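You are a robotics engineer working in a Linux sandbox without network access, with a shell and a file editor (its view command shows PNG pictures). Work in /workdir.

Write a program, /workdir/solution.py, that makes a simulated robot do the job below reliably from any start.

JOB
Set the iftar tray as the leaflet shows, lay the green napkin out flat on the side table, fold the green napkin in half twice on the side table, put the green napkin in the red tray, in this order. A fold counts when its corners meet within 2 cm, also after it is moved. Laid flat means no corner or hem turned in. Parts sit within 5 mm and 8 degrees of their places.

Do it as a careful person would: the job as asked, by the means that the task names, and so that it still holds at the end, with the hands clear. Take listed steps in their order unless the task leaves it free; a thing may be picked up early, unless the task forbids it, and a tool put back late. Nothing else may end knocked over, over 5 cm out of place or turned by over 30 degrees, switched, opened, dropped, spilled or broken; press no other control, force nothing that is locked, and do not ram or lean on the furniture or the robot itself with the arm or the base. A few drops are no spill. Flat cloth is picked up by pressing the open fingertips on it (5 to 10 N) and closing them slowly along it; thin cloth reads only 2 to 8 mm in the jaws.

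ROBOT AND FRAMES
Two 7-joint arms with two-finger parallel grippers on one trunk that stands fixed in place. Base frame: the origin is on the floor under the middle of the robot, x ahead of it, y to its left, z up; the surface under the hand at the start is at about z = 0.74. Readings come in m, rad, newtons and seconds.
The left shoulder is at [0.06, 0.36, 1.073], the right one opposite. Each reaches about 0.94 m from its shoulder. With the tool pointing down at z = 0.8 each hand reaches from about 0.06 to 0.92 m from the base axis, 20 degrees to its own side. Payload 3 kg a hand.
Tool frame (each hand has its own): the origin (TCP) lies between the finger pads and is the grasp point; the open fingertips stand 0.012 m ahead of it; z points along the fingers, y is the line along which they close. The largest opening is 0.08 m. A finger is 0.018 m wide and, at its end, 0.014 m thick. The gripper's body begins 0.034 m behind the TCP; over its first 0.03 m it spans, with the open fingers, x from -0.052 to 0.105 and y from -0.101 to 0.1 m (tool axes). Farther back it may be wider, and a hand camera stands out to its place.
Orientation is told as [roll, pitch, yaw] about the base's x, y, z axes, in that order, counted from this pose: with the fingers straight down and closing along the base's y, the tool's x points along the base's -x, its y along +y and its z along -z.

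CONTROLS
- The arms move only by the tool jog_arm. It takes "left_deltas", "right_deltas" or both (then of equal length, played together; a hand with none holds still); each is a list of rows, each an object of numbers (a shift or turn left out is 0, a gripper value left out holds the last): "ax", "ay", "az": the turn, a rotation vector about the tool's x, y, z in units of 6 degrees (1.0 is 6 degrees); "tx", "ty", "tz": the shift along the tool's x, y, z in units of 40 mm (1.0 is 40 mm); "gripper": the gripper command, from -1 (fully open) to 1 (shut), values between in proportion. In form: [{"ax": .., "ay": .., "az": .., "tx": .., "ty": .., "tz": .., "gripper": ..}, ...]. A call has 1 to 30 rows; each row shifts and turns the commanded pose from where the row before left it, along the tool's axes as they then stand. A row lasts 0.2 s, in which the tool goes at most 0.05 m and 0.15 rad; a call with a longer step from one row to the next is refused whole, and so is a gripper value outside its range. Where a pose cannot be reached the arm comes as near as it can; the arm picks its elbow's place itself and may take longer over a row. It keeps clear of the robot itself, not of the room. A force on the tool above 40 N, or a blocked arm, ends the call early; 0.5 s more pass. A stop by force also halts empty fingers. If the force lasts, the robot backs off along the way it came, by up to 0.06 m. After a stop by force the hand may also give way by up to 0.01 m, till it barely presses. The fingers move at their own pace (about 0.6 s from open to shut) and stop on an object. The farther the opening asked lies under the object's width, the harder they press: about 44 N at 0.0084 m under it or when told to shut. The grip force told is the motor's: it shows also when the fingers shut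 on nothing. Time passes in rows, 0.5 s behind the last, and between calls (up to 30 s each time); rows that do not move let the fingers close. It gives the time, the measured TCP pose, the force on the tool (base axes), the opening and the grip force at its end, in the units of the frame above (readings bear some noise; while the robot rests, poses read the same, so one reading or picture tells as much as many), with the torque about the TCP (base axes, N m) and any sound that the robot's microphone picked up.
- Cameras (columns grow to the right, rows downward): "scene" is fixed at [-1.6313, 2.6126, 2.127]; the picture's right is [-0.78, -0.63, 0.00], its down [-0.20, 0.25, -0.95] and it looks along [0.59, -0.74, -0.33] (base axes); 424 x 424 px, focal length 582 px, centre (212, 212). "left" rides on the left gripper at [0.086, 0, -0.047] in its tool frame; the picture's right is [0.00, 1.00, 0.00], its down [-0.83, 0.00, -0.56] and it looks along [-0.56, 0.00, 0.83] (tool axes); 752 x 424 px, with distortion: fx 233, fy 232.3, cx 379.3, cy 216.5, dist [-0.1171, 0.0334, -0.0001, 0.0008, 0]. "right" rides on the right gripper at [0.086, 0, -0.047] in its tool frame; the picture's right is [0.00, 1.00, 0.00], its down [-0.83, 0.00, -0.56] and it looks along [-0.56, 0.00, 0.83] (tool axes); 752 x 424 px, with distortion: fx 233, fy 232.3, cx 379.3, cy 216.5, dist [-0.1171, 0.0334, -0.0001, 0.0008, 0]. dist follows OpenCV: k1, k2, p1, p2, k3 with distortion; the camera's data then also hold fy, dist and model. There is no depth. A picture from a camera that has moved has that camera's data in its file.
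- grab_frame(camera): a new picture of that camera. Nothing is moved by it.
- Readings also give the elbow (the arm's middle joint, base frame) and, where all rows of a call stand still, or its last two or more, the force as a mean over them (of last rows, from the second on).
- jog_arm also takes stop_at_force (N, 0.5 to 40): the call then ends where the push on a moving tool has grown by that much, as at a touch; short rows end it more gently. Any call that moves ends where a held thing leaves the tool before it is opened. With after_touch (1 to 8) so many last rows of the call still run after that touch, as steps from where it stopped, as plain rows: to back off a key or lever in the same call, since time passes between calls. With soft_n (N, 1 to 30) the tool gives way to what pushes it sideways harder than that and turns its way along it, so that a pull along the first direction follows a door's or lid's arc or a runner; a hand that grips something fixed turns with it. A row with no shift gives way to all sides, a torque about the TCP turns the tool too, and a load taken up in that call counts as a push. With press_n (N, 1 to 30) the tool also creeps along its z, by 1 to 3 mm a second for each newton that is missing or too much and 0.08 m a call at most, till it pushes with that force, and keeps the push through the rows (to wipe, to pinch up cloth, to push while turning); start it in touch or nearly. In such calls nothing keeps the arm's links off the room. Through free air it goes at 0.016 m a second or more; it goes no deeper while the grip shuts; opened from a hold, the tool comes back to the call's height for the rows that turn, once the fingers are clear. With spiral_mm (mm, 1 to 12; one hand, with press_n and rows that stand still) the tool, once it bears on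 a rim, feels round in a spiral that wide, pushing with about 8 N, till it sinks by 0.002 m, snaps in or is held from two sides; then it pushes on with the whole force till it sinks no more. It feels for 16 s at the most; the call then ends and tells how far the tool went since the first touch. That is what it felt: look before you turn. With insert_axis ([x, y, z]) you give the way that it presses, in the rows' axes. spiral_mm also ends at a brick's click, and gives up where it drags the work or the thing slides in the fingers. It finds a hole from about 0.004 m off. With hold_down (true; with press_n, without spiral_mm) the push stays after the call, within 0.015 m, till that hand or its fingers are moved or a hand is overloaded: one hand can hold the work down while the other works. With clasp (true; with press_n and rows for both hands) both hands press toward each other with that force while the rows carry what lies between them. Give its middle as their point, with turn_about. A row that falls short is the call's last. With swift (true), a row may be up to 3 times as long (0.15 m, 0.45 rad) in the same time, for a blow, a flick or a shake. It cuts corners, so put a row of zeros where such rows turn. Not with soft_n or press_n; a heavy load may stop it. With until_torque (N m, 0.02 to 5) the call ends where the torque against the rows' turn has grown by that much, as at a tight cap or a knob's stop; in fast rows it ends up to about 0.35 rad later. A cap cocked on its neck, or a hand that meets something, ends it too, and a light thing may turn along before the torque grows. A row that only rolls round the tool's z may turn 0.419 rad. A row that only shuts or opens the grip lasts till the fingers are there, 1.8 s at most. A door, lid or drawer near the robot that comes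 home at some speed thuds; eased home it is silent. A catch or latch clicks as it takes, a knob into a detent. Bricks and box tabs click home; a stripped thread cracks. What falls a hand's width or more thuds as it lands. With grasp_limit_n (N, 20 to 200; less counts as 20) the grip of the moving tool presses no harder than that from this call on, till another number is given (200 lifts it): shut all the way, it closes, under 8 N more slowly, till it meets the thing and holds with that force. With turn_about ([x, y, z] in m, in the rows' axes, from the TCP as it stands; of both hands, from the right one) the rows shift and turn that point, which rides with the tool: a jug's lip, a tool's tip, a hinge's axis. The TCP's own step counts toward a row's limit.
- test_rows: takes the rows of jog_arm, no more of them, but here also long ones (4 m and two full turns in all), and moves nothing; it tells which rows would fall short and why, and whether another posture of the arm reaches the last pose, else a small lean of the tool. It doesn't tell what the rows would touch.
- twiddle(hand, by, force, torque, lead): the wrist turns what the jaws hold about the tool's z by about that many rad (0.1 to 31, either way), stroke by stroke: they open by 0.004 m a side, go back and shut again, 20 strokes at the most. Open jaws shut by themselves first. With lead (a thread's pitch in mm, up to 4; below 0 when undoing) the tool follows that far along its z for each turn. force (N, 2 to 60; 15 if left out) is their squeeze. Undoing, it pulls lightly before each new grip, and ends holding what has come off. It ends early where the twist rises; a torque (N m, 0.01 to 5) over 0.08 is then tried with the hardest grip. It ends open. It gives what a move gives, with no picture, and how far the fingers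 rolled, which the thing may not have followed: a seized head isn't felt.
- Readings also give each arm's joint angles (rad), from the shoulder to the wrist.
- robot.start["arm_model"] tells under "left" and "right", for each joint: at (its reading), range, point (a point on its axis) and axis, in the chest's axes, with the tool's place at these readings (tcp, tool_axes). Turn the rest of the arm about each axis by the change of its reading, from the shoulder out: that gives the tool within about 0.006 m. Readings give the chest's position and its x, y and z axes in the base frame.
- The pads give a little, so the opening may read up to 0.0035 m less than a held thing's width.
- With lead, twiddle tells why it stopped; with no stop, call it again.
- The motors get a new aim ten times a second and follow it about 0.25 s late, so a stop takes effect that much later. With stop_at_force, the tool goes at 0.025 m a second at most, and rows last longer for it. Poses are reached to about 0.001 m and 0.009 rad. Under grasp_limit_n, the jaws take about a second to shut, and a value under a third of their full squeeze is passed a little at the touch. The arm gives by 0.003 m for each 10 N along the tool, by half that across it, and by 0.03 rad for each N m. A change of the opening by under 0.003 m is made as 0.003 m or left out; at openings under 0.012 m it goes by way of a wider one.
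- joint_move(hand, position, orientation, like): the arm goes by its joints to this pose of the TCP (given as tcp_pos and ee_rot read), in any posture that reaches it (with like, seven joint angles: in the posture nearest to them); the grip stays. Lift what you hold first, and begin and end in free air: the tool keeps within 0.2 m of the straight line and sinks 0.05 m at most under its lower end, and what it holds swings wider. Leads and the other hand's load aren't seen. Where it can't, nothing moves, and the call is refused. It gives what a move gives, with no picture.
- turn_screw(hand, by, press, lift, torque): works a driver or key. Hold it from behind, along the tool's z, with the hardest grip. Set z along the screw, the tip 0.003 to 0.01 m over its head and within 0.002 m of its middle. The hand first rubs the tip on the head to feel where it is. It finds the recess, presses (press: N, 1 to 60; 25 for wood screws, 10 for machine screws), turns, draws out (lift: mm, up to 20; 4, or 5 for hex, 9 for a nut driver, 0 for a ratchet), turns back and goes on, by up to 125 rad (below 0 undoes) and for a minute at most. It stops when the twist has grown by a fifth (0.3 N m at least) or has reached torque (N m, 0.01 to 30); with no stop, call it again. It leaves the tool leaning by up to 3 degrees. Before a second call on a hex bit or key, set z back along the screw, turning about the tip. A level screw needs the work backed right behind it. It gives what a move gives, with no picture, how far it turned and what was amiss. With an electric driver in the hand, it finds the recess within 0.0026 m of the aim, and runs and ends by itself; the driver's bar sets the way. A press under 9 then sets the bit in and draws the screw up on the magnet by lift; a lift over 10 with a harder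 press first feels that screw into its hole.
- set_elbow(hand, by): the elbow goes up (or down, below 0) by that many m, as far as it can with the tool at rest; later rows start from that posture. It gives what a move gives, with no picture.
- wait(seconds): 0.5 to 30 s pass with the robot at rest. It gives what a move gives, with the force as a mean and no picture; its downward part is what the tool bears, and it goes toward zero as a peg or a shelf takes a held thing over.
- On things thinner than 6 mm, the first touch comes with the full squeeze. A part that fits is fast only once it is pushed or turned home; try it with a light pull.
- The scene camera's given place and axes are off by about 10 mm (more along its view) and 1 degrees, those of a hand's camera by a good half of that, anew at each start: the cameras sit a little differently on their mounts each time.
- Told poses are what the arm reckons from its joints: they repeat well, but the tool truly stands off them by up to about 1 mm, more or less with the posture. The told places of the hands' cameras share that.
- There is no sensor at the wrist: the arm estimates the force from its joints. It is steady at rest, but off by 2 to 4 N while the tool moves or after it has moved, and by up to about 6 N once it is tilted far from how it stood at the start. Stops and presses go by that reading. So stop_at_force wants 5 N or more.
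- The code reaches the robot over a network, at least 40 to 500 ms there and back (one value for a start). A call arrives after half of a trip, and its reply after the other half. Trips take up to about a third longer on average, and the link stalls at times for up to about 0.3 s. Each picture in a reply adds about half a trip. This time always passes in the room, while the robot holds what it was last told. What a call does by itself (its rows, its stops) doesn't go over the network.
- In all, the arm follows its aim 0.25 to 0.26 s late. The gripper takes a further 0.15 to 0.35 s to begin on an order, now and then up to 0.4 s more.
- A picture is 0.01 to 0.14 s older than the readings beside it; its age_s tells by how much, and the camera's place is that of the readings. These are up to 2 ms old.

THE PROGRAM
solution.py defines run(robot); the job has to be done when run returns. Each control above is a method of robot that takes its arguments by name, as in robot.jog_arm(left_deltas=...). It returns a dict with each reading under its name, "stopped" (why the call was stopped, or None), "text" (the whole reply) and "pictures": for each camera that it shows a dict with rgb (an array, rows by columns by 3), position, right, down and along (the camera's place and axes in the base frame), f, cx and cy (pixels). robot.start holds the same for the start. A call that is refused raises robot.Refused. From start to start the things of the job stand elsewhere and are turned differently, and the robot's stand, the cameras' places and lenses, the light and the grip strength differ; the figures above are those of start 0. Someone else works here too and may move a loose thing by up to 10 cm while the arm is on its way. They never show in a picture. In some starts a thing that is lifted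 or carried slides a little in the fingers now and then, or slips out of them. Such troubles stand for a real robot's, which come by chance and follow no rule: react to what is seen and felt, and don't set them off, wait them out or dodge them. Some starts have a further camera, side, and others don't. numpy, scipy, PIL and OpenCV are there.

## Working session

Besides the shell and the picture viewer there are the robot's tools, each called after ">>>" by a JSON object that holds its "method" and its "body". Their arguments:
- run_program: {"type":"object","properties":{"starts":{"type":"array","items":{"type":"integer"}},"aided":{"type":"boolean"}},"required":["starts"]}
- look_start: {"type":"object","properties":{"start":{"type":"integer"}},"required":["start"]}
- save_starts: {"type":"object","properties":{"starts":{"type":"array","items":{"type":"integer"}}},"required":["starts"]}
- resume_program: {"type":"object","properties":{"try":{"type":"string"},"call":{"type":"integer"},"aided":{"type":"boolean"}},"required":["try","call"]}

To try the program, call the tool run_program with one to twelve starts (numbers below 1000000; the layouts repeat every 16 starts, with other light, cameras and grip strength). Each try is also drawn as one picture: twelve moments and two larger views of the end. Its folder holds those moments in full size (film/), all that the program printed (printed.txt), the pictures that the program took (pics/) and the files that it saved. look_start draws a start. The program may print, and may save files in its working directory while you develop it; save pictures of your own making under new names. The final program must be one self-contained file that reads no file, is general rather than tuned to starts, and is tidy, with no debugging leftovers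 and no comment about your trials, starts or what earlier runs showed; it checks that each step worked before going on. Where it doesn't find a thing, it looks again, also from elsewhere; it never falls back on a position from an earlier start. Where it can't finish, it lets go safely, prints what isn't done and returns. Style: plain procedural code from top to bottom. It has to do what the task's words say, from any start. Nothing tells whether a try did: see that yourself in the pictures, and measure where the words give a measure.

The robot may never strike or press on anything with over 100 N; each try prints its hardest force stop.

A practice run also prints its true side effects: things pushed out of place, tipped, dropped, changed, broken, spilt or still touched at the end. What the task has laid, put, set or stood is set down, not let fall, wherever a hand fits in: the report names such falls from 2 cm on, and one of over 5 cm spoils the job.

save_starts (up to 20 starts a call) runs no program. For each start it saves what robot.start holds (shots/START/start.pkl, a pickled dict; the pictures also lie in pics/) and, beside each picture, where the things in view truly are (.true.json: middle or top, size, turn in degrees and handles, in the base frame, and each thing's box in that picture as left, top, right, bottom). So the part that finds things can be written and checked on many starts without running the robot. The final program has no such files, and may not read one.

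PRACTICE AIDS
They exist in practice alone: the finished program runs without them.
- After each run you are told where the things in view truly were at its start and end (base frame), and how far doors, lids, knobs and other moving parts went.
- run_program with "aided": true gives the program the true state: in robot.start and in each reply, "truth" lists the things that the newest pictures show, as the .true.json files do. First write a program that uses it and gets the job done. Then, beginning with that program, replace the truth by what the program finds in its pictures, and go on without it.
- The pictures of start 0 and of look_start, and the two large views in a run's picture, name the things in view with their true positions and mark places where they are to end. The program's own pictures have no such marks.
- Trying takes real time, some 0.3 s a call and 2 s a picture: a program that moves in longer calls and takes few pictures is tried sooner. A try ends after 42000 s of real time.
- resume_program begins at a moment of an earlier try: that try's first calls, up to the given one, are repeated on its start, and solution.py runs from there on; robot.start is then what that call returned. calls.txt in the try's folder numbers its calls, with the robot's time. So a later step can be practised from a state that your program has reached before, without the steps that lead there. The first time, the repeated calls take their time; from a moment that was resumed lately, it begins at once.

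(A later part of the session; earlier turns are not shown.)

>>> {"method": "run_program", "body": {"starts": [113,114,115,116,117,118,119,120,121,122]}}

```text
start 113: the program ran to its end; ended at 947 s after 749 calls; force stops 0; side effects: none; picture: runs/122_start113/film.png
truly, at the start (base frame, m): red tray middle [0.529, -0.245, 0.748], turned -99.0 degrees; steel coaster middle [0.523, -0.606, 0.755], turned 19.0 degrees; tea glass middle [0.67, -0.584, 0.794], turned -171.0 degrees; glass cover middle [0.64, -0.466, 0.766], turned -90.0 degrees; date bowl middle [0.539, -0.449, 0.762], turned 81.0 degrees; date middle [0.387, -0.608, 0.753], turned 82.0 degrees; date middle [0.45, -0.442, 0.759], turned 133.0 degrees; date middle [0.412, -0.56, 0.759], turned 8.0 degrees; green napkin middle [0.53, -0.015, 0.754], its own corners [[0.491, -0.026, 0.741], [0.456, 0.033, 0.757], [0.534, 0.103, 0.77], [0.599, -0.123, 0.741]], 36% lying open; side table top [0.725, -0.265, 0.74], turned -90.0 degrees; red tray top [0.475, -0.237, 0.744], turned -99.0 degrees; wooden board middle [0.53, -0.51, 0.745], turned -90.0 degrees
truly, at the end (base frame, m): red tray middle [0.529, -0.245, 0.748], turned -99.0 degrees; steel coaster middle [0.616, -0.314, 0.752], turned -9.0 degrees; tea glass middle [0.615, -0.315, 0.792], turned -156.0 degrees; glass cover middle [0.615, -0.315, 0.846], turned -74.0 degrees; date bowl middle [0.633, -0.215, 0.756], turned 114.0 degrees; date middle [0.632, -0.216, 0.757], turned 171.0 degrees; date middle [0.635, -0.197, 0.757], turned -5.0 degrees; green napkin middle [0.477, -0.237, 0.747], its own corners [[0.557, -0.171, 0.746], [0.56, -0.18, 0.745], [0.556, -0.176, 0.748], [0.56, -0.172, 0.746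]], 26% lying open; side table top [0.725, -0.265, 0.74], turned -90.0 degrees; red tray top [0.475, -0.237, 0.744], turned -99.0 degrees; wooden board middle [0.53, -0.51, 0.745], turned -90.0 degrees
set_next_part broke off: a move was stopped (stopped in row 3 (right hand): the held thing left the tool; the commanded pose is now the measured one).
A step with the napkin broke off: the right hand missed the side corner.
Done: set the tray as the leaflet shows.
Done: lay the napkin out flat.
Done: fold the napkin in half twice.
Done: put the napkin in the tray.

start 114: the program ran to its end; ended at 810 s after 594 calls; force stops 0; side effects: none; picture: runs/122_start114/film.png
truly, at the start (base frame, m): red tray middle [0.49, -0.283, 0.748], turned 102.0 degrees; steel coaster middle [0.521, -0.588, 0.758], turned -90.0 degrees; tea glass middle [0.642, -0.66, 0.784], turned -54.0 degrees; glass cover middle [0.606, -0.503, 0.766], turned -90.0 degrees; date bowl middle [0.461, -0.51, 0.762], turned -90.0 degrees; date middle [0.36, -0.479, 0.759], turned -97.0 degrees; date middle [0.315, -0.603, 0.749], turned 70.0 degrees; date middle [0.44, -0.611, 0.759], turned -28.0 degrees; green napkin middle [0.574, -0.049, 0.755], its own corners [[0.54, -0.073, 0.741], [0.521, -0.008, 0.787], [0.532, 0.018, 0.747], [0.651, -0.142, 0.741]], 30% lying open; side table top [0.675, -0.315, 0.74], turned -90.0 degrees; red tray top [0.544, -0.272, 0.744], turned 102.0 degrees; wooden board middle [0.496, -0.546, 0.745], turned -90.0 degrees; iftar tray leaflet middle [0.812, -0.317, 0.873], turned -97.0 degrees
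truly, at the end (base frame, m): red tray middle [0.49, -0.283, 0.748], turned 102.0 degrees; steel coaster middle [0.384, -0.253, 0.752], turned -31.0 degrees; tea glass middle [0.385, -0.254, 0.792], turned -9.0 degrees; glass cover middle [0.385, -0.254, 0.846], turned -60.0 degrees; date bowl middle [0.405, -0.348, 0.756], turned -13.0 degrees; date middle [0.403, -0.33, 0.757], turned 12.0 degrees; date middle [0.41, -0.368, 0.757], turned -168.0 degrees; date middle [0.406, -0.348, 0.757], turned 12.0 degrees; green napkin middle [0.554, -0.285, 0.748], its own corners [[0.599, -0.194, 0.745], [0.602, -0.207, 0.745], [0.597, -0.187, 0.747], [0.596, -0.187, 0.745]], 26% lying open; side table top [0.675, -0.315, 0.74], turned -90.0 degrees; red tray top [0.544, -0.272, 0.744], turned 102.0 degrees; wooden board middle [0.496, -0.546, 0.745], turned -90.0 degrees
A step with the napkin broke off: the right hand missed the side corner.
Done: set the tray as the leaflet shows.
Done: lay the napkin out flat.
Done: fold the napkin in half twice.
Done: put the napkin in the tray.

start 115: the program ran to its end; ended at 690 s after 555 calls; force stops 0; side effects: none; picture: runs/122_start115/film.png
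truly, at the start (base frame, m): red tray middle [0.422, -0.032, 0.748], turned 81.0 degrees; steel coaster middle [0.473, -0.321, 0.758], turned -86.0 degrees; tea glass middle [0.585, -0.429, 0.784], turned 171.0 degrees; glass cover middle [0.567, -0.225, 0.766], turned -114.0 degrees; date bowl middle [0.366, -0.252, 0.762], turned -86.0 degrees; date middle [0.265, -0.238, 0.749], turned -84.0 degrees; date middle [0.482, -0.234, 0.759], turned -19.0 degrees; green napkin middle [0.476, 0.158, 0.759], its own corners [[0.447, 0.129, 0.741], [0.393, 0.172, 0.756], [0.443, 0.205, 0.754], [0.563, 0.099, 0.743]], 27% lying open; side table top [0.625, -0.065, 0.74], turned -90.0 degrees; red tray top [0.476, -0.041, 0.744], turned 81.0 degrees; wooden board middle [0.446, -0.281, 0.745], turned -86.0 degrees; iftar tray leaflet middle [0.801, -0.1, 0.873], turned -79.0 degrees
truly, at the end (base frame, m): red tray middle [0.422, -0.032, 0.748], turned 81.0 degrees; steel coaster middle [0.333, 0.034, 0.752], turned -9.0 degrees; tea glass middle [0.334, 0.035, 0.792], turned -129.0 degrees; glass cover middle [0.334, 0.035, 0.846], turned -69.0 degrees; date bowl middle [0.32, -0.062, 0.756], turned -36.0 degrees; date middle [0.322, -0.044, 0.757], turned -8.0 degrees; date middle [0.32, -0.063, 0.757], turned -9.0 degrees; date middle [0.318, -0.082, 0.757], turned -9.0 degrees; green napkin middle [0.481, -0.037, 0.747], its own corners [[0.561, 0.025, 0.745], [0.563, 0.02, 0.745], [0.561, 0.028, 0.747], [0.559, 0.03, 0.745]], 27% lying open; side table top [0.625, -0.065, 0.74], turned -90.0 degrees; red tray top [0.476, -0.041, 0.744], turned 81.0 degrees; wooden board middle [0.446, -0.281, 0.745], turned -86.0 degrees
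set_next_part broke off: a move was stopped (stopped in row 3 (right hand): the held thing left the tool; the commanded pose is now the measured one).
set_next_part broke off: a move was stopped (stopped in row 7 (right hand): the held thing left the tool; the commanded pose is now the measured one).
Done: set the tray as the leaflet shows.
Done: lay the napkin out flat.
Done: fold the napkin in half twice.
Done: put the napkin in the tray.

start 116: the program ran to its end; ended at 1543 s after 1250 calls; force stops 0; side effects: none; picture: runs/122_start116/film.png
truly, at the start (base frame, m): red tray middle [0.424, -0.219, 0.748], turned -97.0 degrees; steel coaster middle [0.376, -0.582, 0.758], turned 56.0 degrees; tea glass middle [0.663, -0.561, 0.767], turned -85.0 degrees; glass cover middle [0.543, -0.46, 0.766], turned -90.0 degrees; date bowl middle [0.398, -0.469, 0.762], turned -90.0 degrees; date middle [0.294, -0.461, 0.759], turned -115.0 degrees; date middle [0.449, -0.606, 0.749], turned 149.0 degrees; date middle [0.479, -0.473, 0.759], turned 92.0 degrees; green napkin middle [0.398, 0.035, 0.757], its own corners [[0.36, 0.022, 0.741], [0.319, 0.079, 0.743], [0.37, 0.103, 0.759], [0.468, -0.062, 0.741]], 31% lying open; side table top [0.625, -0.265, 0.74], turned -90.0 degrees; red tray top [0.369, -0.213, 0.744], turned -97.0 degrees; wooden board middle [0.433, -0.504, 0.745], turned -90.0 degrees; iftar tray leaflet middle [0.768, -0.273, 0.873], turned -100.0 degrees
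truly, at the end (base frame, m): red tray middle [0.424, -0.219, 0.748], turned -97.0 degrees; steel coaster middle [0.514, -0.283, 0.752], turned 131.0 degrees; tea glass middle [0.514, -0.282, 0.792], turned 4.0 degrees; glass cover middle [0.514, -0.283, 0.846], turned -60.0 degrees; date bowl middle [0.525, -0.185, 0.756], turned -31.0 degrees; date middle [0.527, -0.161, 0.757], turned -4.0 degrees; date middle [0.526, -0.179, 0.756], turned 171.0 degrees; date middle [0.523, -0.204, 0.757], turned 172.0 degrees; green napkin middle [0.369, -0.206, 0.747], its own corners [[0.451, -0.142, 0.745], [0.447, -0.138, 0.746], [0.442, -0.139, 0.753], [0.447, -0.151, 0.744]], 26% lying open; side table top [0.625, -0.265, 0.74], turned -90.0 degrees; red tray top [0.369, -0.213, 0.744], turned -97.0 degrees; wooden board middle [0.434, -0.505, 0.745], turned -90.0 degrees
set_next_part broke off: a move was stopped (stopped in row 10 (right hand): the held thing left the tool; the commanded pose is now the measured one).
set_next_part broke off: the date is no longer where it was seen.
All parts are on the tray, but a date has rolled off its place in the bowl.
A step with the napkin broke off: the right hand missed the side corner.
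A step with the napkin broke off: the right hand missed the side corner.
A step with the napkin broke off: the right hand missed the side corner.
A step with the napkin broke off: the napkin is no longer where it was seen.
NOT done: set the tray as the leaflet shows.
Done: lay the napkin out flat.
Done: fold the napkin in half twice.
Done: put the napkin in the tray.

start 117: the program ran to its end; ended at 793 s after 580 calls; force stops 0; side effects: none; picture: runs/122_start117/film.png
truly, at the start (base frame, m): red tray middle [0.45, -0.042, 0.748], turned -88.0 degrees; steel coaster middle [0.444, -0.369, 0.758], turned -22.0 degrees; tea glass middle [0.675, -0.387, 0.784], turned 54.0 degrees; glass cover middle [0.561, -0.3, 0.766], turned -125.0 degrees; date bowl middle [0.389, -0.271, 0.762], turned -88.0 degrees; date middle [0.371, -0.348, 0.759], turned -80.0 degrees; date middle [0.274, -0.237, 0.759], turned 17.0 degrees; date middle [0.29, -0.389, 0.759], turned -37.0 degrees; green napkin middle [0.5, 0.237, 0.756], its own corners [[0.465, 0.217, 0.741], [0.434, 0.24, 0.756], [0.456, 0.281, 0.754], [0.594, 0.204, 0.741]], 28% lying open; side table top [0.625, -0.065, 0.74], turned -90.0 degrees; red tray top [0.395, -0.045, 0.744], turned -88.0 degrees; iftar tray leaflet middle [0.779, -0.093, 0.873], turned -102.0 degrees; wooden board middle [0.425, -0.305, 0.745], turned -88.0 degrees
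truly, at the end (base frame, m): red tray middle [0.45, -0.042, 0.748], turned -88.0 degrees; steel coaster middle [0.55, -0.089, 0.752], turned 55.0 degrees; tea glass middle [0.551, -0.089, 0.792], turned 84.0 degrees; glass cover middle [0.551, -0.09, 0.846], turned -96.0 degrees; date bowl middle [0.544, 0.007, 0.756], turned -60.0 degrees; date middle [0.543, 0.007, 0.757], turned -180.0 degrees; date middle [0.545, -0.017, 0.757], turned -177.0 degrees; date middle [0.545, 0.027, 0.757], turned -4.0 degrees; green napkin middle [0.395, -0.039, 0.746], its own corners [[0.464, 0.036, 0.745], [0.469, 0.031, 0.745], [0.463, 0.036, 0.747], [0.46, 0.038, 0.746]], 27% lying open; side table top [0.625, -0.065, 0.74], turned -90.0 degrees; red tray top [0.395, -0.045, 0.744], turned -88.0 degrees; wooden board middle [0.425, -0.305, 0.745], turned -88.0 degrees
set_next_part broke off: a move was stopped (stopped in row 3 (right hand): the held thing left the tool; the commanded pose is now the measured one).
set_next_part broke off: the bowl is not in the fingers.
set_next_part broke off: the hand finds no room.
Done: set the tray as the leaflet shows.
Done: lay the napkin out flat.
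Done: fold the napkin in half twice.
Done: put the napkin in the tray.

start 118: the program ran to its end; ended at 1140 s after 658 calls; force stops 0; side effects: none; picture: runs/122_start118/film.png
truly, at the start (base frame, m): red tray middle [0.49, -0.126, 0.748], turned 171.0 degrees; steel coaster middle [0.455, -0.452, 0.758], turned -90.0 degrees; tea glass middle [0.549, -0.493, 0.794], turned 101.0 degrees; glass cover middle [0.557, -0.357, 0.766], turned -63.0 degrees; date bowl middle [0.284, -0.314, 0.76], turned 87.0 degrees; date middle [0.379, -0.453, 0.759], turned -9.0 degrees; date middle [0.36, -0.513, 0.749], turned -130.0 degrees; date middle [0.284, -0.423, 0.759], turned 14.0 degrees; green napkin middle [0.407, 0.13, 0.757], its own corners [[0.372, 0.108, 0.741], [0.372, 0.176, 0.786], [0.378, 0.209, 0.741], [0.488, 0.057, 0.741]], 29% lying open; side table top [0.625, -0.165, 0.74], turned -90.0 degrees; red tray top [0.498, -0.072, 0.744], turned 171.0 degrees; wooden board middle [0.43, -0.41, 0.745], turned -90.0 degrees; iftar tray leaflet middle [0.794, -0.207, 0.873], turned -84.0 degrees
truly, at the end (base frame, m): red tray middle [0.49, -0.126, 0.748], turned 171.0 degrees; steel coaster middle [0.423, -0.214, 0.752], turned -171.0 degrees; tea glass middle [0.423, -0.214, 0.792], turned 131.0 degrees; glass cover middle [0.423, -0.215, 0.846], turned -48.0 degrees; date bowl middle [0.521, -0.229, 0.756], turned 161.0 degrees; date middle [0.521, -0.229, 0.757], turned -99.0 degrees; date middle [0.54, -0.232, 0.757], turned 81.0 degrees; date middle [0.502, -0.226, 0.757], turned 81.0 degrees; green napkin middle [0.518, -0.072, 0.747], its own corners [[0.597, -0.013, 0.745], [0.6, -0.018, 0.745], [0.601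, -0.01, 0.747], [0.597, -0.007, 0.746]], 26% lying open; side table top [0.625, -0.165, 0.74], turned -90.0 degrees; red tray top [0.498, -0.072, 0.744], turned 171.0 degrees; wooden board middle [0.43, -0.41, 0.745], turned -90.0 degrees
set_next_part broke off: a move was stopped (stopped in row 8 (right hand): the held thing left the tool; the commanded pose is now the measured one).
set_next_part broke off: the hand finds no room at the coaster.
set_next_part broke off: a move was stopped (stopped in row 3 (right hand): the held thing left the tool; the commanded pose is now the measured one).
set_next_part broke off: a move was stopped (stopped in row 12 (right hand): the held thing left the tool; the commanded pose is now the measured one).
set_next_part broke off: a move was stopped (stopped in row 3 (right hand): the held thing left the tool; the commanded pose is now the measured one).
set_next_part broke off: a move was stopped (stopped in row 3 (right hand): the held thing left the tool; the commanded pose is now the measured one).
Done: set the tray as the leaflet shows.
Done: lay the napkin out flat.
Done: fold the napkin in half twice.
Done: put the napkin in the tray.

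start 119: the program ran to its end; ended at 1631 s after 1259 calls; force stops 0; side effects: none; picture: runs/122_start119/film.png
truly, at the start (base frame, m): red tray middle [0.411, -0.118, 0.748], turned 91.0 degrees; steel coaster middle [0.45, -0.431, 0.758], turned -92.0 degrees; tea glass middle [0.535, -0.434, 0.794], turned -92.0 degrees; glass cover middle [0.589, -0.327, 0.763], turned -159.0 degrees; date bowl middle [0.426, -0.34, 0.762], turned 2.0 degrees; date middle [0.342, -0.369, 0.759], turned -143.0 degrees; date middle [0.386, -0.431, 0.759], turned 66.0 degrees; date middle [0.286, -0.462, 0.759], turned 92.0 degrees; green napkin middle [0.437, 0.11, 0.756], its own corners [[0.399, 0.092, 0.741], [0.369, 0.162, 0.743], [0.489, 0.255, 0.741], [0.49, 0.006, 0.747]], 36% lying open; side table top [0.625, -0.165, 0.74], turned -90.0 degrees; red tray top [0.466, -0.117, 0.744], turned 91.0 degrees; wooden board middle [0.426, -0.388, 0.745], turned -92.0 degrees; iftar tray leaflet middle [0.802, -0.202, 0.873], turned -109.0 degrees
truly, at the end (base frame, m): red tray middle [0.411, -0.118, 0.748], turned 91.0 degrees; steel coaster middle [0.313, -0.067, 0.752], turned 88.0 degrees; tea glass middle [0.313, -0.066, 0.792], turned -33.0 degrees; glass cover middle [0.313, -0.066, 0.846], turned -56.0 degrees; date bowl middle [0.315, -0.165, 0.756], turned 32.0 degrees; date middle [0.316, -0.185, 0.757], turned -1.0 degrees; date middle [0.314, -0.166, 0.757], turned -179.0 degrees; date middle [0.315, -0.148, 0.757], turned -179.0 degrees; green napkin middle [0.476, -0.122, 0.746], its own corners [[0.544, -0.049, 0.751], [0.544, -0.043, 0.748], [0.546, -0.045, 0.745], [0.534, -0.064, 0.746]], 27% lying open; side table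 top [0.625, -0.165, 0.74], turned -90.0 degrees; red tray top [0.466, -0.117, 0.744], turned 91.0 degrees; wooden board middle [0.426, -0.388, 0.745], turned -92.0 degrees
set_next_part broke off: a pose is out of reach.
move broke off: a pose is out of reach.
move broke off: a pose is out of reach.
A step with the napkin broke off: the right hand missed the side corner.
A step with the napkin broke off: a move fell short.
A step with the napkin broke off: the pinch took no cloth.
Done: set the tray as the leaflet shows.
Done: lay the napkin out flat.
Done: fold the napkin in half twice.
Done: put the napkin in the tray.

start 120: the program ran to its end; ended at 1134 s after 907 calls; force stops 0; side effects: none; picture: runs/122_start120/film.png
truly, at the start (base frame, m): red tray middle [0.537, -0.228, 0.748], turned 118.0 degrees; steel coaster middle [0.549, -0.602, 0.756], turned 141.0 degrees; tea glass middle [0.761, -0.572, 0.767], turned -96.0 degrees; glass cover middle [0.635, -0.462, 0.766], turned -88.0 degrees; date bowl middle [0.533, -0.478, 0.762], turned 122.0 degrees; date middle [0.435, -0.446, 0.759], turned 55.0 degrees; date middle [0.349, -0.554, 0.749], turned 52.0 degrees; date middle [0.444, -0.562, 0.759], turned 6.0 degrees; green napkin middle [0.525, -0.003, 0.755], its own corners [[0.494, -0.027, 0.741], [0.475, 0.029, 0.78], [0.474, 0.06, 0.745], [0.62, -0.059, 0.759]], 29% lying open; side table top [0.725, -0.265, 0.74], turned -90.0 degrees; red tray top [0.586, -0.202, 0.744], turned 118.0 degrees; wooden board middle [0.526, -0.51, 0.745], turned -88.0 degrees; iftar tray leaflet middle [0.901, -0.309, 0.873], turned -94.0 degrees
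truly, at the end (base frame, m): red tray middle [0.537, -0.228, 0.748], turned 118.0 degrees; steel coaster middle [0.429, -0.228, 0.752], turned 140.0 degrees; tea glass middle [0.429, -0.228, 0.792], turned -57.0 degrees; glass cover middle [0.428, -0.229, 0.846], turned -59.0 degrees; date bowl middle [0.472, -0.314, 0.756], turned -148.0 degrees; date middle [0.465, -0.298, 0.757], turned -152.0 degrees; date middle [0.481, -0.331, 0.757], turned -153.0 degrees; date middle [0.472, -0.314, 0.757], turned 28.0 degrees; green napkin middle [0.597, -0.21, 0.747], its own corners [[0.618, -0.112, 0.746], [0.631, -0.117, 0.745], [0.626, -0.11, 0.745], [0.614, -0.108, 0.745]], 27% lying open; side table top [0.725, -0.265, 0.74], turned -90.0 degrees; red tray top [0.586, -0.202, 0.744], turned 118.0 degrees; wooden board middle [0.526, -0.51, 0.745], turned -88.0 degrees
set_next_part broke off: a move was stopped (stopped in row 6 (right hand): the held thing left the tool; the commanded pose is now the measured one).
set_next_part broke off: the date is no longer where it was seen.
A step with the napkin broke off: the right hand missed the side corner.
A step with the napkin broke off: the napkin is no longer where it was seen.
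Done: set the tray as the leaflet shows.
Done: lay the napkin out flat.
Done: fold the napkin in half twice.
Done: put the napkin in the tray.

start 121: the program ran to its end; ended at 5559 s after 4045 calls; force stops 0; side effects: none; picture: runs/122_start121/film.png
truly, at the start (base frame, m): red tray middle [0.464, 0.047, 0.748], turned -85.0 degrees; steel coaster middle [0.437, -0.306, 0.755], turned 102.0 degrees; tea glass middle [0.65, -0.343, 0.767], turned 63.0 degrees; glass cover middle [0.593, -0.177, 0.763], turned 58.0 degrees; date bowl middle [0.325, -0.202, 0.762], turned 91.0 degrees; date middle [0.484, -0.164, 0.759], turned -14.0 degrees; date middle [0.285, -0.126, 0.759], turned 85.0 degrees; date middle [0.295, -0.326, 0.749], turned -22.0 degrees; green napkin middle [0.424, 0.277, 0.756], its own corners [[0.399, 0.245, 0.741], [0.338, 0.263, 0.75], [0.368, 0.312, 0.744], [0.532, 0.223, 0.741]], 30% lying open; side table top [0.625, 0.035, 0.74], turned -90.0 degrees; red tray top [0.409, 0.042, 0.744], turned -85.0 degrees; iftar tray leaflet middle [0.795, -0.025, 0.873], turned -88.0 degrees; wooden board middle [0.43, -0.21, 0.745], turned -90.0 degrees
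truly, at the end (base frame, m): red tray middle [0.464, 0.047, 0.748], turned -85.0 degrees; steel coaster middle [0.565, 0.002, 0.752], turned 103.0 degrees; tea glass middle [0.565, 0.003, 0.792], turned 119.0 degrees; glass cover middle [0.565, 0.003, 0.846], turned 71.0 degrees; date bowl middle [0.557, 0.101, 0.756], turned 151.0 degrees; date middle [0.557, 0.101, 0.757], turned 4.0 degrees; date middle [0.558, 0.082, 0.757], turned 3.0 degrees; date middle [0.556, 0.12, 0.757], turned -176.0 degrees; green napkin middle [0.38, 0.377, 0.747], its own corners [[0.301, 0.192, 0.744], [0.533, 0.371, 0.746], [0.291, 0.499, 0.772], [0.288, 0.478, 0.756]], 57% lying open; side table top [0.625, 0.035, 0.74], turned -90.0 degrees; red tray top [0.409, 0.042, 0.744], turned -85.0 degrees; wooden board middle [0.43, -0.21, 0.745], turned -90.0 degrees
ep with the napkin broke off: a pose is out of reach.
travel broke off: a pose is out of reach.
A step with the napkin broke off: a pose is out of reach.
trail_down broke off: a pose is out of reach.
A step with the napkin broke off: a pose is out of reach.
travel broke off: a pose is out of reach.
A step with the napkin broke off: a move fell short.
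travel broke off: a pose is out of reach.
A step with the napkin broke off: a pose is out of reach.
trail_down broke off: a pose is out of reach.
A step with the napkin broke off: a pose is out of reach.
travel broke off: a pose is out of reach.
travel broke off: a pose is out of reach.
A step with the napkin broke off: a pose is out of reach.
trail_down broke off: a pose is out of reach.
A step with the napkin broke off: a pose is out of reach.
travel broke off: a pose is out of reach.
A step with the napkin broke off: the right hand missed the side corner.
travel broke off: a pose is out of reach.
A step with the napkin broke off: a pose is out of reach.
trail_down broke off: a pose is out of reach.
A step with the napkin broke off: a pose is out of reach.
travel broke off: a pose is out of reach.
A step with the napkin broke off: a corner slipped out.
travel broke off: a pose is out of reach.
A step with the napkin broke off: the right hand missed the side corner.
A step with the napkin broke off: a pose is out of reach.
trail_down broke off: a pose is out of reach.
A step with the napkin broke off: a pose is out of reach.
travel broke off: a pose is out of reach.
travel broke off: a pose is out of reach.
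travel broke off: a pose is out of reach.
travel broke off: a pose is out of reach.
A step with the napkin broke off: a pose is out of reach.
trail_down broke off: a pose is out of reach.
A step with the napkin broke off: a pose is out of reach.
travel broke off: a pose is out of reach.
travel broke off: a pose is out of reach.
A step with the napkin broke off: a pose is out of reach.
trail_down broke off: a pose is out of reach.
A step with the napkin broke off: a pose is out of reach.
travel broke off: a pose is out of reach.
travel broke off: a pose is out of reach.
A step with the napkin broke off: the right hand missed the side corner.
A step with the napkin broke off: the napkin is no longer where it was seen.
travel broke off: a pose is out of reach.
Done: set the tray as the leaflet shows.
Done: lay the napkin out flat.
NOT done: fold the napkin in half twice.
NOT done: put the napkin in the tray.

start 122: the program ran to its end; ended at 801 s after 625 calls; force stops 0; side effects: none; picture: runs/122_start122/film.png
truly, at the start (base frame, m): red tray middle [0.423, -0.036, 0.748], turned -91.0 degrees; steel coaster middle [0.408, -0.377, 0.758], turned -175.0 degrees; tea glass middle [0.661, -0.382, 0.766], turned -92.0 degrees; glass cover middle [0.599, -0.25, 0.762], turned 20.0 degrees; date bowl middle [0.398, -0.269, 0.762], turned -92.0 degrees; date middle [0.275, -0.247, 0.754], turned -30.0 degrees; date middle [0.325, -0.249, 0.759], turned -90.0 degrees; date middle [0.338, -0.371, 0.759], turned 86.0 degrees; green napkin middle [0.501, 0.245, 0.754], its own corners [[0.468, 0.23, 0.741], [0.425, 0.294, 0.745], [0.479, 0.314, 0.747], [0.551, 0.131, 0.741]], 32% lying open; side table top [0.625, -0.065, 0.74], turned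 -90.0 degrees; red tray top [0.368, -0.035, 0.744], turned -91.0 degrees; wooden board middle [0.432, -0.306, 0.745], turned -92.0 degrees; iftar tray leaflet middle [0.806, -0.076, 0.873], turned -82.0 degrees
truly, at the end (base frame, m): red tray middle [0.423, -0.036, 0.748], turned -91.0 degrees; steel coaster middle [0.519, -0.09, 0.752], turned -131.0 degrees; tea glass middle [0.52, -0.089, 0.792], turned 49.0 degrees; glass cover middle [0.52, -0.088, 0.846], turned 49.0 degrees; date bowl middle [0.521, 0.008, 0.756], turned -29.0 degrees; date middle [0.521, 0.028, 0.757], turned -9.0 degrees; date middle [0.52, 0.008, 0.757], turned 179.0 degrees; date middle [0.52, -0.01, 0.757], turned 179.0 degrees; green napkin middle [0.365, -0.034, 0.747], its own corners [[0.435, 0.042, 0.746], [0.431, 0.037, 0.745], [0.434, 0.043, 0.748], [0.435, 0.045, 0.746]], 27% lying open; side table top [0.625, -0.065, 0.74], turned -90.0 degrees; red tray top [0.368, -0.035, 0.744], turned -91.0 degrees; wooden board middle [0.432, -0.306, 0.745], turned -92.0 degrees
set_next_part broke off: a pose is out of reach.
set_next_part broke off: the coaster is no longer where it was seen.
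move broke off: a pose is out of reach.
move broke off: a pose is out of reach.
Done: set the tray as the leaflet shows.
Done: lay the napkin out flat.
Done: fold the napkin in half twice.
Done: put the napkin in the tray.
```

```bash
cd /workdir && head -60 runs/122_start121/printed.txt && ls runs/122_start121 && ls runs/122_start121/pics | wc -l && ls -la --time-style=full-iso runs/122_start121/film.png && cat src/a_motion.py
```

```text
travel broke off: a pose is out of reach.
travel broke off: a pose is out of reach.
A step with the napkin broke off: a pose is out of reach.
trail_down broke off: a pose is out of reach.
A step with the napkin broke off: a pose is out of reach.
travel broke off: a pose is out of reach.
A step with the napkin broke off: a pose is out of reach.
trail_down broke off: a pose is out of reach.
A step with the napkin broke off: a pose is out of reach.
travel broke off: a pose is out of reach.
A step with the napkin broke off: a pose is out of reach.
trail_down broke off: a pose is out of reach.
A step with the napkin broke off: a pose is out of reach.
travel broke off: a pose is out of reach.
A step with the napkin broke off: a pose is out of reach.
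trail_down broke off: a pose is out of reach.
A step with the napkin broke off: a pose is out of reach.
travel broke off: a pose is out of reach.
A step with the napkin broke off: a move fell short.
travel broke off: a pose is out of reach.
A step with the napkin broke off: a pose is out of reach.
trail_down broke off: a pose is out of reach.
A step with the napkin broke off: a pose is out of reach.
travel broke off: a pose is out of reach.
travel broke off: a pose is out of reach.
A step with the napkin broke off: a pose is out of reach.
trail_down broke off: a pose is out of reach.
A step with the napkin broke off: a pose is out of reach.
travel broke off: a pose is out of reach.
A step with the napkin broke off: the right hand missed the side corner.
travel broke off: a pose is out of reach.
A step with the napkin broke off: a pose is out of reach.
trail_down broke off: a pose is out of reach.
A step with the napkin broke off: a pose is out of reach.
travel broke off: a pose is out of reach.
A step with the napkin broke off: a corner slipped out.
travel broke off: a pose is out of reach.
A step with the napkin broke off: the right hand missed the side corner.
A step with the napkin broke off: a pose is out of reach.
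trail_down broke off: a pose is out of reach.
A step with the napkin broke off: a pose is out of reach.
travel broke off: a pose is out of reach.
travel broke off: a pose is out of reach.
travel broke off: a pose is out of reach.
travel broke off: a pose is out of reach.
A step with the napkin broke off: a pose is out of reach.
trail_down broke off: a pose is out of reach.
A step with the napkin broke off: a pose is out of reach.
travel broke off: a pose is out of reach.
travel broke off: a pose is out of reach.
A step with the napkin broke off: a pose is out of reach.
trail_down broke off: a pose is out of reach.
A step with the napkin broke off: a pose is out of reach.
travel broke off: a pose is out of reach.
travel broke off: a pose is out of reach.
A step with the napkin broke off: the right hand missed the side corner.
A step with the napkin broke off: the napkin is no longer where it was seen.
travel broke off: a pose is out of reach.
Done: set the tray as the leaflet shows.
Done: lay the napkin out flat.
calls.txt
film
film.png
pics
printed.txt
solution.py
1486
-rw-r--r-- 1 agent agent 1084376 1970-01-01 00:00:00.000000000 +0000 runs/122_start121/film.png
import itertools

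import cv2
import numpy as np
from scipy import ndimage
from scipy.optimize import least_squares
from scipy.spatial.transform import Rotation

HANDS = ("left", "right")
UP = np.array([0.0, 0.0, 1.0])
TOOL_DOWN = np.diag([-1.0, 1.0, -1.0])
TIP = 0.012           # fingertips ahead of the TCP
MAX_GAP = 0.08
TABLE_Z = 0.74
TABLE_WIDTH = 1.23
ROW_KEYS = ("tx", "ty", "tz", "ax", "ay", "az")

# The steps of the job.
SET = "set the tray as the leaflet shows"
LAY = "lay the napkin out flat"
FOLD = "fold the napkin in half twice"
PUT = "put the napkin in the tray"

# What the program knows: the robot, its last readings, and all that it has measured.
S = {}


def require(condition, trouble):
    """Break off the step in hand unless the condition holds."""
    if not condition:
        raise RuntimeError(trouble)


def attempt(action, *arguments, **options):
    """Carry out an action and tell whether it got to its end."""
    try:
        action(*arguments, **options)
    except (RuntimeError, S["robot"].Refused) as trouble:
        print(f"{action.__name__} broke off: {trouble}.")
        return False
    return True


# ---------------------------------------------------------------- geometry

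def unit(v):
    return np.asarray(v, float) / max(np.linalg.norm(v), 1e-12)


def wrap(angle, period=360.0):
    return (angle + period / 2) % period - period / 2


def heading(v):
    return np.degrees(np.arctan2(v[1], v[0]))


def direction(degrees):
    return np.array([np.cos(np.radians(degrees)), np.sin(np.radians(degrees))])


def left_of(way):
    return np.array([-way[1], way[0]])


def at(xy, z):
    return np.array([xy[0], xy[1], z], float)


def turn(axis, degrees):
    return Rotation.from_rotvec(unit(axis) * np.radians(degrees)).as_matrix()


def attitude(yaw, pitch=0.0, roll=0.0):
    """Tool axes. At yaw 0 the camera looks along +x; a positive pitch lifts it."""
    return Rotation.from_euler("xyz", [roll, pitch, yaw], degrees=True).as_matrix() @ TOOL_DOWN


# ---------------------------------------------------------------- moving

def other(hand):
    return "left" if hand == "right" else "right"


def pose(hand):
    reading = S["reading"]
    axes = Rotation.from_euler("xyz", reading[hand + "_ee_rot"]).as_matrix() @ TOOL_DOWN
    return np.array(reading[hand + "_tcp_pos"]), axes


def gap(hand):
    return S["reading"][hand + "_finger_gap"]


def force(hand):
    return np.array(S["reading"][hand + "_wrist_force"])


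def grip_value(opening):
    return float(np.clip(1 - 2 * opening / MAX_GAP, -1, 1))


def jog(rows, **options):
    S["reading"] = S["robot"].jog_arm(**{hand + "_deltas": r for hand, r in rows.items()}, **options)
    return S["reading"]["stopped"]


def angles_of(hand, axes):
    """The tool's yaw, counted within the span of this hand's wrist, and its lean about the base's x and y."""
    hinge = np.cross(-UP, axes[:, 2])
    lean = unit(hinge) * np.degrees(np.arctan2(np.linalg.norm(hinge), -axes[2, 2]))
    yaw = heading(Rotation.from_rotvec(-lean, degrees=True).apply(-axes[:, 0]))
    middle = np.interp(np.linalg.norm(lean), [45, 90], [70, 15]) * (1 if hand == "right" else -1)
    return np.array([middle + wrap(yaw - middle), lean[0], lean[1]])


def axes_of(angles):
    return Rotation.from_rotvec([angles[1], angles[2], 0], degrees=True).as_matrix() @ attitude(angles[0])


def row_between(a, b):
    shift = a[1].T @ (b[0] - a[0]) / 0.04
    twist = Rotation.from_matrix(a[1].T @ b[1]).as_rotvec(degrees=True) / 6
    return dict(zip(ROW_KEYS, map(float, (*shift, *twist))))


def rows_along(paths, step, swing=7.5):
    """Rows that lead each hand through its poses, the hands keeping pace."""
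    last = {hand: pose(hand) for hand in paths}
    rows = {hand: [] for hand in paths}
    for goals in zip(*paths.values()):
        legs = {hand: (last[hand][0], np.asarray(goal[0]) - last[hand][0], angles_of(hand, last[hand][1]),
                       angles_of(hand, goal[1]) - angles_of(hand, last[hand][1]))
                for hand, goal in zip(paths, goals)}
        count = max(max(np.linalg.norm(leg[1]) / step, (abs(leg[3][0]) + np.hypot(*leg[3][1:])) / swing) for leg in legs.values())
        count = max(1, int(np.ceil(count)))
        for hand, (place, shift, angles, change) in legs.items():
            for part in np.arange(1, count + 1) / count:
                here = place + part * shift, axes_of(angles + part * change)
                rows[hand].append(row_between(last[hand], here))
                last[hand] = here
    return rows


def over_table(place, axes):
    """Whether fingertips, hand, camera and wrist all stay over the table in this pose, or beside it."""
    hand = np.array([[0, 0, TIP - 0.002], [0.105, 0, -0.034], [-0.052, 0, -0.034], [0, 0.102, -0.034], [0, -0.102, -0.034]])
    points = place + np.vstack([hand @ axes.T, -0.21 * axes[:, 2] - 0.11 * UP])
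    return ((points[:, 2] > TABLE_Z) | (points[:, 1] > S["table"][1] - 0.002)).all()


def arm_at(hand, joints):
    """The TCP and the tool's axes at these joint angles, and a point on each joint's axis with that axis."""
    model = S["robot"].start["arm_model"][hand]
    place, turned, points, axes = np.array(S["reading"]["chest position"]), np.eye(3), [], []
    for point, axis, angle in zip(model["point"], model["axis"], np.degrees(joints - model["at"])):
        points.append(place + turned @ point)
        axes.append(turned @ axis)
        turned = turned @ turn(axis, angle)
        place = points[-1] - turned @ point
    return place + turned @ model["tcp"], turned @ np.transpose(model["tool_axes"]), np.array(points), np.array(axes)


def elbow_keeps_off_wall(rows):
    """Foresee the right elbow: the arm turns its joints as little as it can, but may swing right round when one is at its end or races."""
    joints, track = np.array(S["reading"]["right_joint angles"]), []
    low, high = np.transpose(S["robot"].start["arm_model"]["right"]["range"])
    low, high = np.minimum(low + 0.01, joints - 0.005), np.maximum(high - 0.01, joints + 0.005)
    for row in np.repeat([[row[key] / 2 for key in ROW_KEYS] for row in rows], 2, 0):
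        tcp, tool, points, axes = arm_at("right", joints)
        effect = np.vstack([np.cross(axes, tcp - points).T, axes.T])
        change = np.linalg.pinv(effect, 0.005) @ np.r_[tool @ row[:3] * 0.04, tool @ np.radians(6 * row[3:])]
        joints = joints + change
        calm = ((low < joints) & (joints < high) & (np.abs(change) < 0.25)).all()
        upper, line = points[3] - points[1], unit(points[5] - points[1])
        swung = points[1, 1] + (upper @ line) * line[1] - np.linalg.norm(np.cross(upper, line)) * np.hypot(line[0], line[2])
        track.append(points[3, 1] - 0.02 if calm else swung - 0.04)
    return min(track) > min(S["wall"] + 0.08, S["reading"]["right_elbow"][1] - 0.025)


def feasible(paths):
    """Whether the arms reach all of these paths, the hands staying over the table and the right elbow off the wall."""
    if not all(over_table(*goal) for path in paths.values() for goal in path):
        return False
    if "right" in paths and not elbow_keeps_off_wall(rows_along(paths, 0.045)["right"]):
        return False
    for coarseness in itertools.count(1):
        rows = rows_along(paths, 0.045 * coarseness, 7.5 * coarseness)
        if len(next(iter(rows.values()))) <= 30:
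            return "every row is in reach" in S["robot"].test_rows(**{hand + "_deltas": r for hand, r in rows.items()})["text"]


def follow(paths, step=0.045, opening=None, **options):
    """Lead each hand through the poses in paths[hand], and check that it got to the last."""
    rows = rows_along(paths, step)
    count = len(next(iter(rows.values())))
    require(feasible(paths), "a pose is out of reach")
    if opening is not None:
        for r in rows.values():
            r[0]["gripper"] = grip_value(opening)
    for first in range(0, count, 30):
        stopped = jog({hand: r[first:first + 30] for hand, r in rows.items()}, **options)
        require(not stopped, f"a move was stopped ({stopped})")
    require(all(np.linalg.norm(pose(hand)[0] - path[-1][0]) < 0.012 for hand, path in paths.items()), "a move fell short")


def by_hand(steps):
    """The paths that a list of steps makes, each step with a pose for every hand that moves."""
    return {hand: [poses[hand] for poses in steps] for hand in steps[0]}


def move(hand, place, axes=None, **options):
    follow({hand: [(np.asarray(place, float), pose(hand)[1] if axes is None else axes)]}, **options)


def set_fingers(hand, opening, **options):
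    jog({hand: [{"gripper": grip_value(opening)}]}, **options)
    return gap(hand)
```

```bash
cd /workdir && cat src/d_room.py | sed -n 1,200p; sed -n 1,5p runs/122_start121/calls.txt | cut -c1-400
```

```text
# ---------------------------------------------------------------- the leaflet, and room for the hands

LEAFLET_LEAN = np.radians(28)
# The red patches in the leaflet's lower row of panels: across the sheet, and up along it.
LEAFLET_PATCHES = ([(0.116, 0.019), (0.187, 0.019), (0.187, 0.122), (0.116, 0.122)],
                   [(0.028, 0.112), (0.096, 0.104), (0.073, 0.035), (0.006, 0.045)],
                   [(-0.198, 0.014), (-0.078, 0.014), (-0.078, 0.06), (-0.19, 0.06)],
                   [(-0.078, 0.014), (0.0, 0.014), (0.0, 0.03), (-0.078, 0.03)])
SHOULDER = {"left": np.array([0.06, 0.36, 1.073]), "right": np.array([0.06, -0.36, 1.073])}
FOLDED_ARM = 0.225     # the wrist comes no nearer to the shoulder


def on_leaflet(frame, grid):
    """Base points of sheet points (up, across); the frame lies in the middle of the sheet's foot."""
    xy = placed(frame, np.stack([grid[..., 1], grid[..., 0] * np.sin(LEAFLET_LEAN)], -1))
    return np.concatenate([xy, TABLE_Z + grid[..., :1] * np.cos(LEAFLET_LEAN)], -1)


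def find_leaflet(view):
    """The leaflet's frame and how well it matches the view (1 at best)."""
    cell = 0.005
    model = np.zeros((27, 85), np.float32)
    for patch in LEAFLET_PATCHES:
        cv2.fillPoly(model, [np.round((np.array(patch) + [0.21, 0]) / cell).astype(np.int32)], 1)
    rgb = cv2.blur(view["rgb"], (3, 3)).astype(np.float32)
    red = np.where(clear_pixels(view), is_red(rgb) & (rgb[..., 0] > 1.3 * rgb[..., 1]), 0.4).astype(np.float32)
    grid = plan_grid([0, -0.65], [0.134, 0.65], cell)
    best, best_match = None, -1.0
    for x in np.arange(0.52, 0.96, 0.008):
        for yaw in np.arange(-123.0, -56.0, 3.0):
            frame = np.array([x, view["position"][1], yaw])
            match = cv2.matchTemplate(sample(red, project(view, on_leaflet(frame, grid))), model, cv2.TM_CCOEFF_NORMED)[0]
            if match.max() > best_match:
                best, best_match = np.r_[placed(frame, [grid[0, match.argmax() + 42, 1], 0]), yaw], match.max()
    return best, best_match


def note_leaflet(frame):
    sheet = on_leaflet(frame, plan_grid([0, -0.215], [0.305, 0.216], 0.01)).reshape(-1, 3)
    stand = raised(placed(frame, plan_grid([-0.215, 0], [0.216, 0.2], 0.01).reshape(-1, 2)), TABLE_Z + 0.003)
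    S["leaflet"] = frame
    S["obstacles"]["leaflet"] = np.vstack([sheet, stand])


def note_tray(frame):
    cells = plan_grid(-TRAY_HALF, TRAY_HALF + 0.001, 0.005).reshape(-1, 2)
    rim = cells[(np.abs(cells) > TRAY_HALF - 0.006).any(1)]
    S["tray"] = frame
    S["obstacles"]["tray"] = raised(placed(frame, rim), TABLE_Z + 0.016)


def hand_boxes(opening):
    """The hand as boxes (low corner, high corner) in its tool frame; the fingers come first."""
    half = opening / 2
    return np.array([[[-0.009, half, -0.01], [0.009, half + 0.014, TIP]],
                     [[-0.009, -half - 0.014, -0.01], [0.009, -half, TIP]],
                     [[-0.011, half + 0.003, -0.034], [0.011, half + 0.026, -0.01]],
                     [[-0.011, -half - 0.026, -0.034], [0.011, -half - 0.003, -0.01]],
                     [[-0.026, -0.103, -0.11], [0.026, 0.103, -0.034]],
                     [[-0.052, -0.02, -0.11], [-0.026, 0.02, -0.034]],
                     [[0.026, -0.025, -0.1], [0.106, 0.025, -0.034]],
                     [[-0.055, -0.06, -0.3], [0.06, 0.06, -0.09]]])


def clearance(place, axes, opening=MAX_GAP, ignore=()):
    """The least distance of the hand in this pose from the known things, the wall and, fingers aside, the table."""
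    boxes = hand_boxes(opening)
    body = place + np.vstack([box_corners(*box.T) for box in boxes[4:]]) @ axes.T
    least = min(0.1, body[:, 2].min() - TABLE_Z, body[:, 1].min() - S["wall"])
    if S["held"] and "held" not in ignore:
        load = points_of(S["held"])
        boxes = np.concatenate([boxes, [[load.min(0), load.max(0)]]])
    for name, points in S["obstacles"].items():
        near = points[np.abs(points - place).max(1) < 0.33]
        if name not in ignore and len(near):
            local = ((near - place) @ axes)[:, None]
            outside = np.maximum(boxes[:, 0] - local, local - boxes[:, 1])
            least = min(least, (np.linalg.norm(np.maximum(outside, 0), axis=2) + np.minimum(outside.max(2), 0)).min())
    return least


def wrist_of(hand, place, axes):
    """The wrist's place from the shoulder in this pose, and its twist and its bend in degrees, with the elbow upright."""
    arm = place - 0.207 * axes[:, 2] - SHOULDER[hand]
    ahead = unit(at(arm, 0))
    outward = unit(ahead - axes[:, 2] * (ahead @ axes[:, 2]))
    wrist = arm - 0.088 * outward
    twist = heading([-outward @ axes[:, 0], -outward @ axes[:, 1]]) - (45 if hand == "right" else -45)
    slant = np.degrees(np.arccos(min((wrist @ wrist + 0.0476) / (0.786 * np.linalg.norm(wrist)), 1))) + 12
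    return wrist, wrap(twist), heading([wrist @ ahead, wrist[2]]) - slant - heading([axes[:, 2] @ ahead, axes[2, 2]])


def reach_margin(hand, place, axes):
    """How far the pose lies inside the arm's reach, in metres; below 0 it is out of reach."""
    wrist, twist, _ = wrist_of(hand, place, axes)
    return min(0.705 - np.linalg.norm(wrist), np.linalg.norm(wrist) - FOLDED_ARM, (148 - abs(twist)) * 0.003)


def in_reach(hand, place, axes):
    """The pose at place, leaned toward or away from the shoulder as little as the arm needs."""
    place = np.asarray(place, float)
    hinge = np.cross(place - SHOULDER[hand], UP)
    leaned = (turn(hinge, lean) @ axes for lean in sorted(range(-45, 46, 3), key=abs))
    return place, next((a for a in leaned if reach_margin(hand, place, a) > 0), axes)


def viewing_pose(target, yaw, pitch, distance):
    """The pose in which the camera sees target from that distance, well clear of the fingers."""
    axes = attitude(yaw, pitch)
    sight = axes @ np.array([-np.sin(np.radians(42)), 0, np.cos(np.radians(42))])
    return target - distance * sight - axes @ CAMERA_PLACE, axes


def way_is_clear(hand, start, goal, opening):
    """Whether the straight way keeps off all things, and far enough from the shoulder."""
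    first, last = angles_of(hand, start[1]), angles_of(hand, goal[1])
    count = int(max(np.linalg.norm(goal[0] - start[0]) / 0.02, np.abs(last - first).sum() / 10)) + 2
    between = ((start[0] + part * (goal[0] - start[0]), axes_of(first + part * (last - first))) for part in np.linspace(0, 1, count)[1:-1])
    return all(np.linalg.norm(wrist_of(hand, *p)[0]) > FOLDED_ARM - 0.002 and clearance(*p, opening) > 0.012 for p in between)


def routes(hand, goal, lowest, opening):
    """Ways to goal, the lowest and straightest first: up, across (round the leaflet, the shoulder or the glass), and down."""
    start = pose(hand)
    outward = [SHOULDER[hand][:2] + far * direction(bearing(hand, (start[0] + goal[0]) / 2)) for far in (0.42, 0.52)]
    for z in np.arange(max(lowest, min(start[0][2], goal[0][2])), 1.06, 0.02):
        first, last = [(at(p, max(z, p[2])), axes) for p, axes in (start, goal)]
        detours = [[], [(at(outward[0], z), goal[1])], [(p - [0.08 * (p[0] > 0.45), 0, 0], axes) for p, axes in (first, last)]]
        if S["held"]:
            detours += [[(at(placed(S["tray"], FREE_END), z), goal[1])], [(at(outward[1], z), start[1]), (at(outward[1], z), goal[1])]]
        for detour in detours:
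            way = [first, *detour, last]
            if all(way_is_clear(hand, a, b, opening) for a, b in zip(way, way[1:])):
                yield way + [goal]
    yield [(at(p, max(1.06, p[2])), axes) for p, axes in (start, goal)] + [goal]


def route(hand, goal, lowest=0.0, opening=MAX_GAP):
    """The first way to goal on which the right elbow keeps off the wall, or else the first of all."""
    ways, again = itertools.tee(itertools.islice(routes(hand, goal, lowest, opening), 12))
    return next((way for way in ways if hand == "left" or elbow_keeps_off_wall(rows_along({hand: way}, 0.045)[hand])), next(again))


def look_at(hand, target, yaw, pitch=25.0, distance=0.24):
    """A view of target from about the asked side, or None if the hand finds no room for it."""
    straighten(hand)
    for more_yaw in (0, 20, -20, 45, -45):
        for more_pitch, farther in ((0, 0), (0, 0.04), (-15, 0.02), (-15, 0.07), (-30, 0.05), (-30, 0.12), (-40, 0.16)):
            goal = viewing_pose(target, yaw + more_yaw, max(pitch + more_pitch, -20), distance + farther)
            if reach_margin(hand, *goal) > 0 and clearance(*goal) > 0.025:
                path = {hand: route(hand, goal)}
                if feasible(path):
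                    follow(path, opening=MAX_GAP)
                    return look(hand)
    return None


def tries_near(xy):
    """How often a hand has already reached for this place."""
    return sum(np.linalg.norm(xy[:2] - place) < 0.025 for place in S["tried"])


def bearing(hand, xy):
    return heading(np.asarray(xy)[:2] - SHOULDER[hand][:2])


def swing_to(hand, place, axes, like=None):
    """Go to a pose in free air by the joints, ending with the elbow upright, or in a posture like the one given."""
    swing, twist = np.radians([bearing(hand, place - 0.2 * axes[:, 2]), angles_of(hand, axes)[0]]) * (1 if hand == "left" else -1)
    S["reading"] = S["robot"].joint_move(
        hand=hand, position=place.tolist(), orientation=Rotation.from_matrix(axes @ TOOL_DOWN).as_euler("xyz").tolist(),
        like=like or [-swing, 0.0, 0.0, 2.2, 0.0, 1.0, twist - swing])
    require(not S["reading"]["stopped"], "a move by the joints was stopped")


def raise_to(hand, z):
    """Raise the empty hand to that height, leaning it outward where the wrist needs that. Tells whether it is there."""
    place, axes = pose(hand)
    if place[2] > z - 0.01:
        return True
    for lean, yaw in ((0, 0), (15, 0), (30, 0), (15, 40), (30, 40), (30, -40)):
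        goal = in_reach(hand, at(place, z), turn(UP, yaw) @ turn(np.cross(place - SHOULDER[hand], UP), lean) @ axes)
        if (lean == 0 or way_is_clear(hand, (place, axes), goal, gap(hand))) and feasible({hand: [goal]}):
            return attempt(move, hand, *goal)
    return False


def straighten(hand):
    """Stand the elbow of an empty hand upright again if it has drifted, so that it keeps off the wall and the other arm."""
    joints, high = S["reading"][hand + "_joint angles"], pose(hand)[0][2] > 0.95
    if abs(joints[2]) > (0.5 if high else 0.8) or abs(joints[4]) > 1.5 or S["reading"][hand + "_elbow"][1] < S["wall"] + 0.14:
        if raise_to(hand, 0.96):
            attempt(swing_to, hand, *pose(hand))
        else:
            S["reading"] = S["robot"].set_elbow(hand=hand, by=0.1)


def travel(hand, goal, lowest=0.0, opening=MAX_GAP):
1 0.1 s test_rows
2 2.5 s jog_arm
3 2.7 s test_rows
4 4.5 s jog_arm
5 4.7 s grab_frame
```

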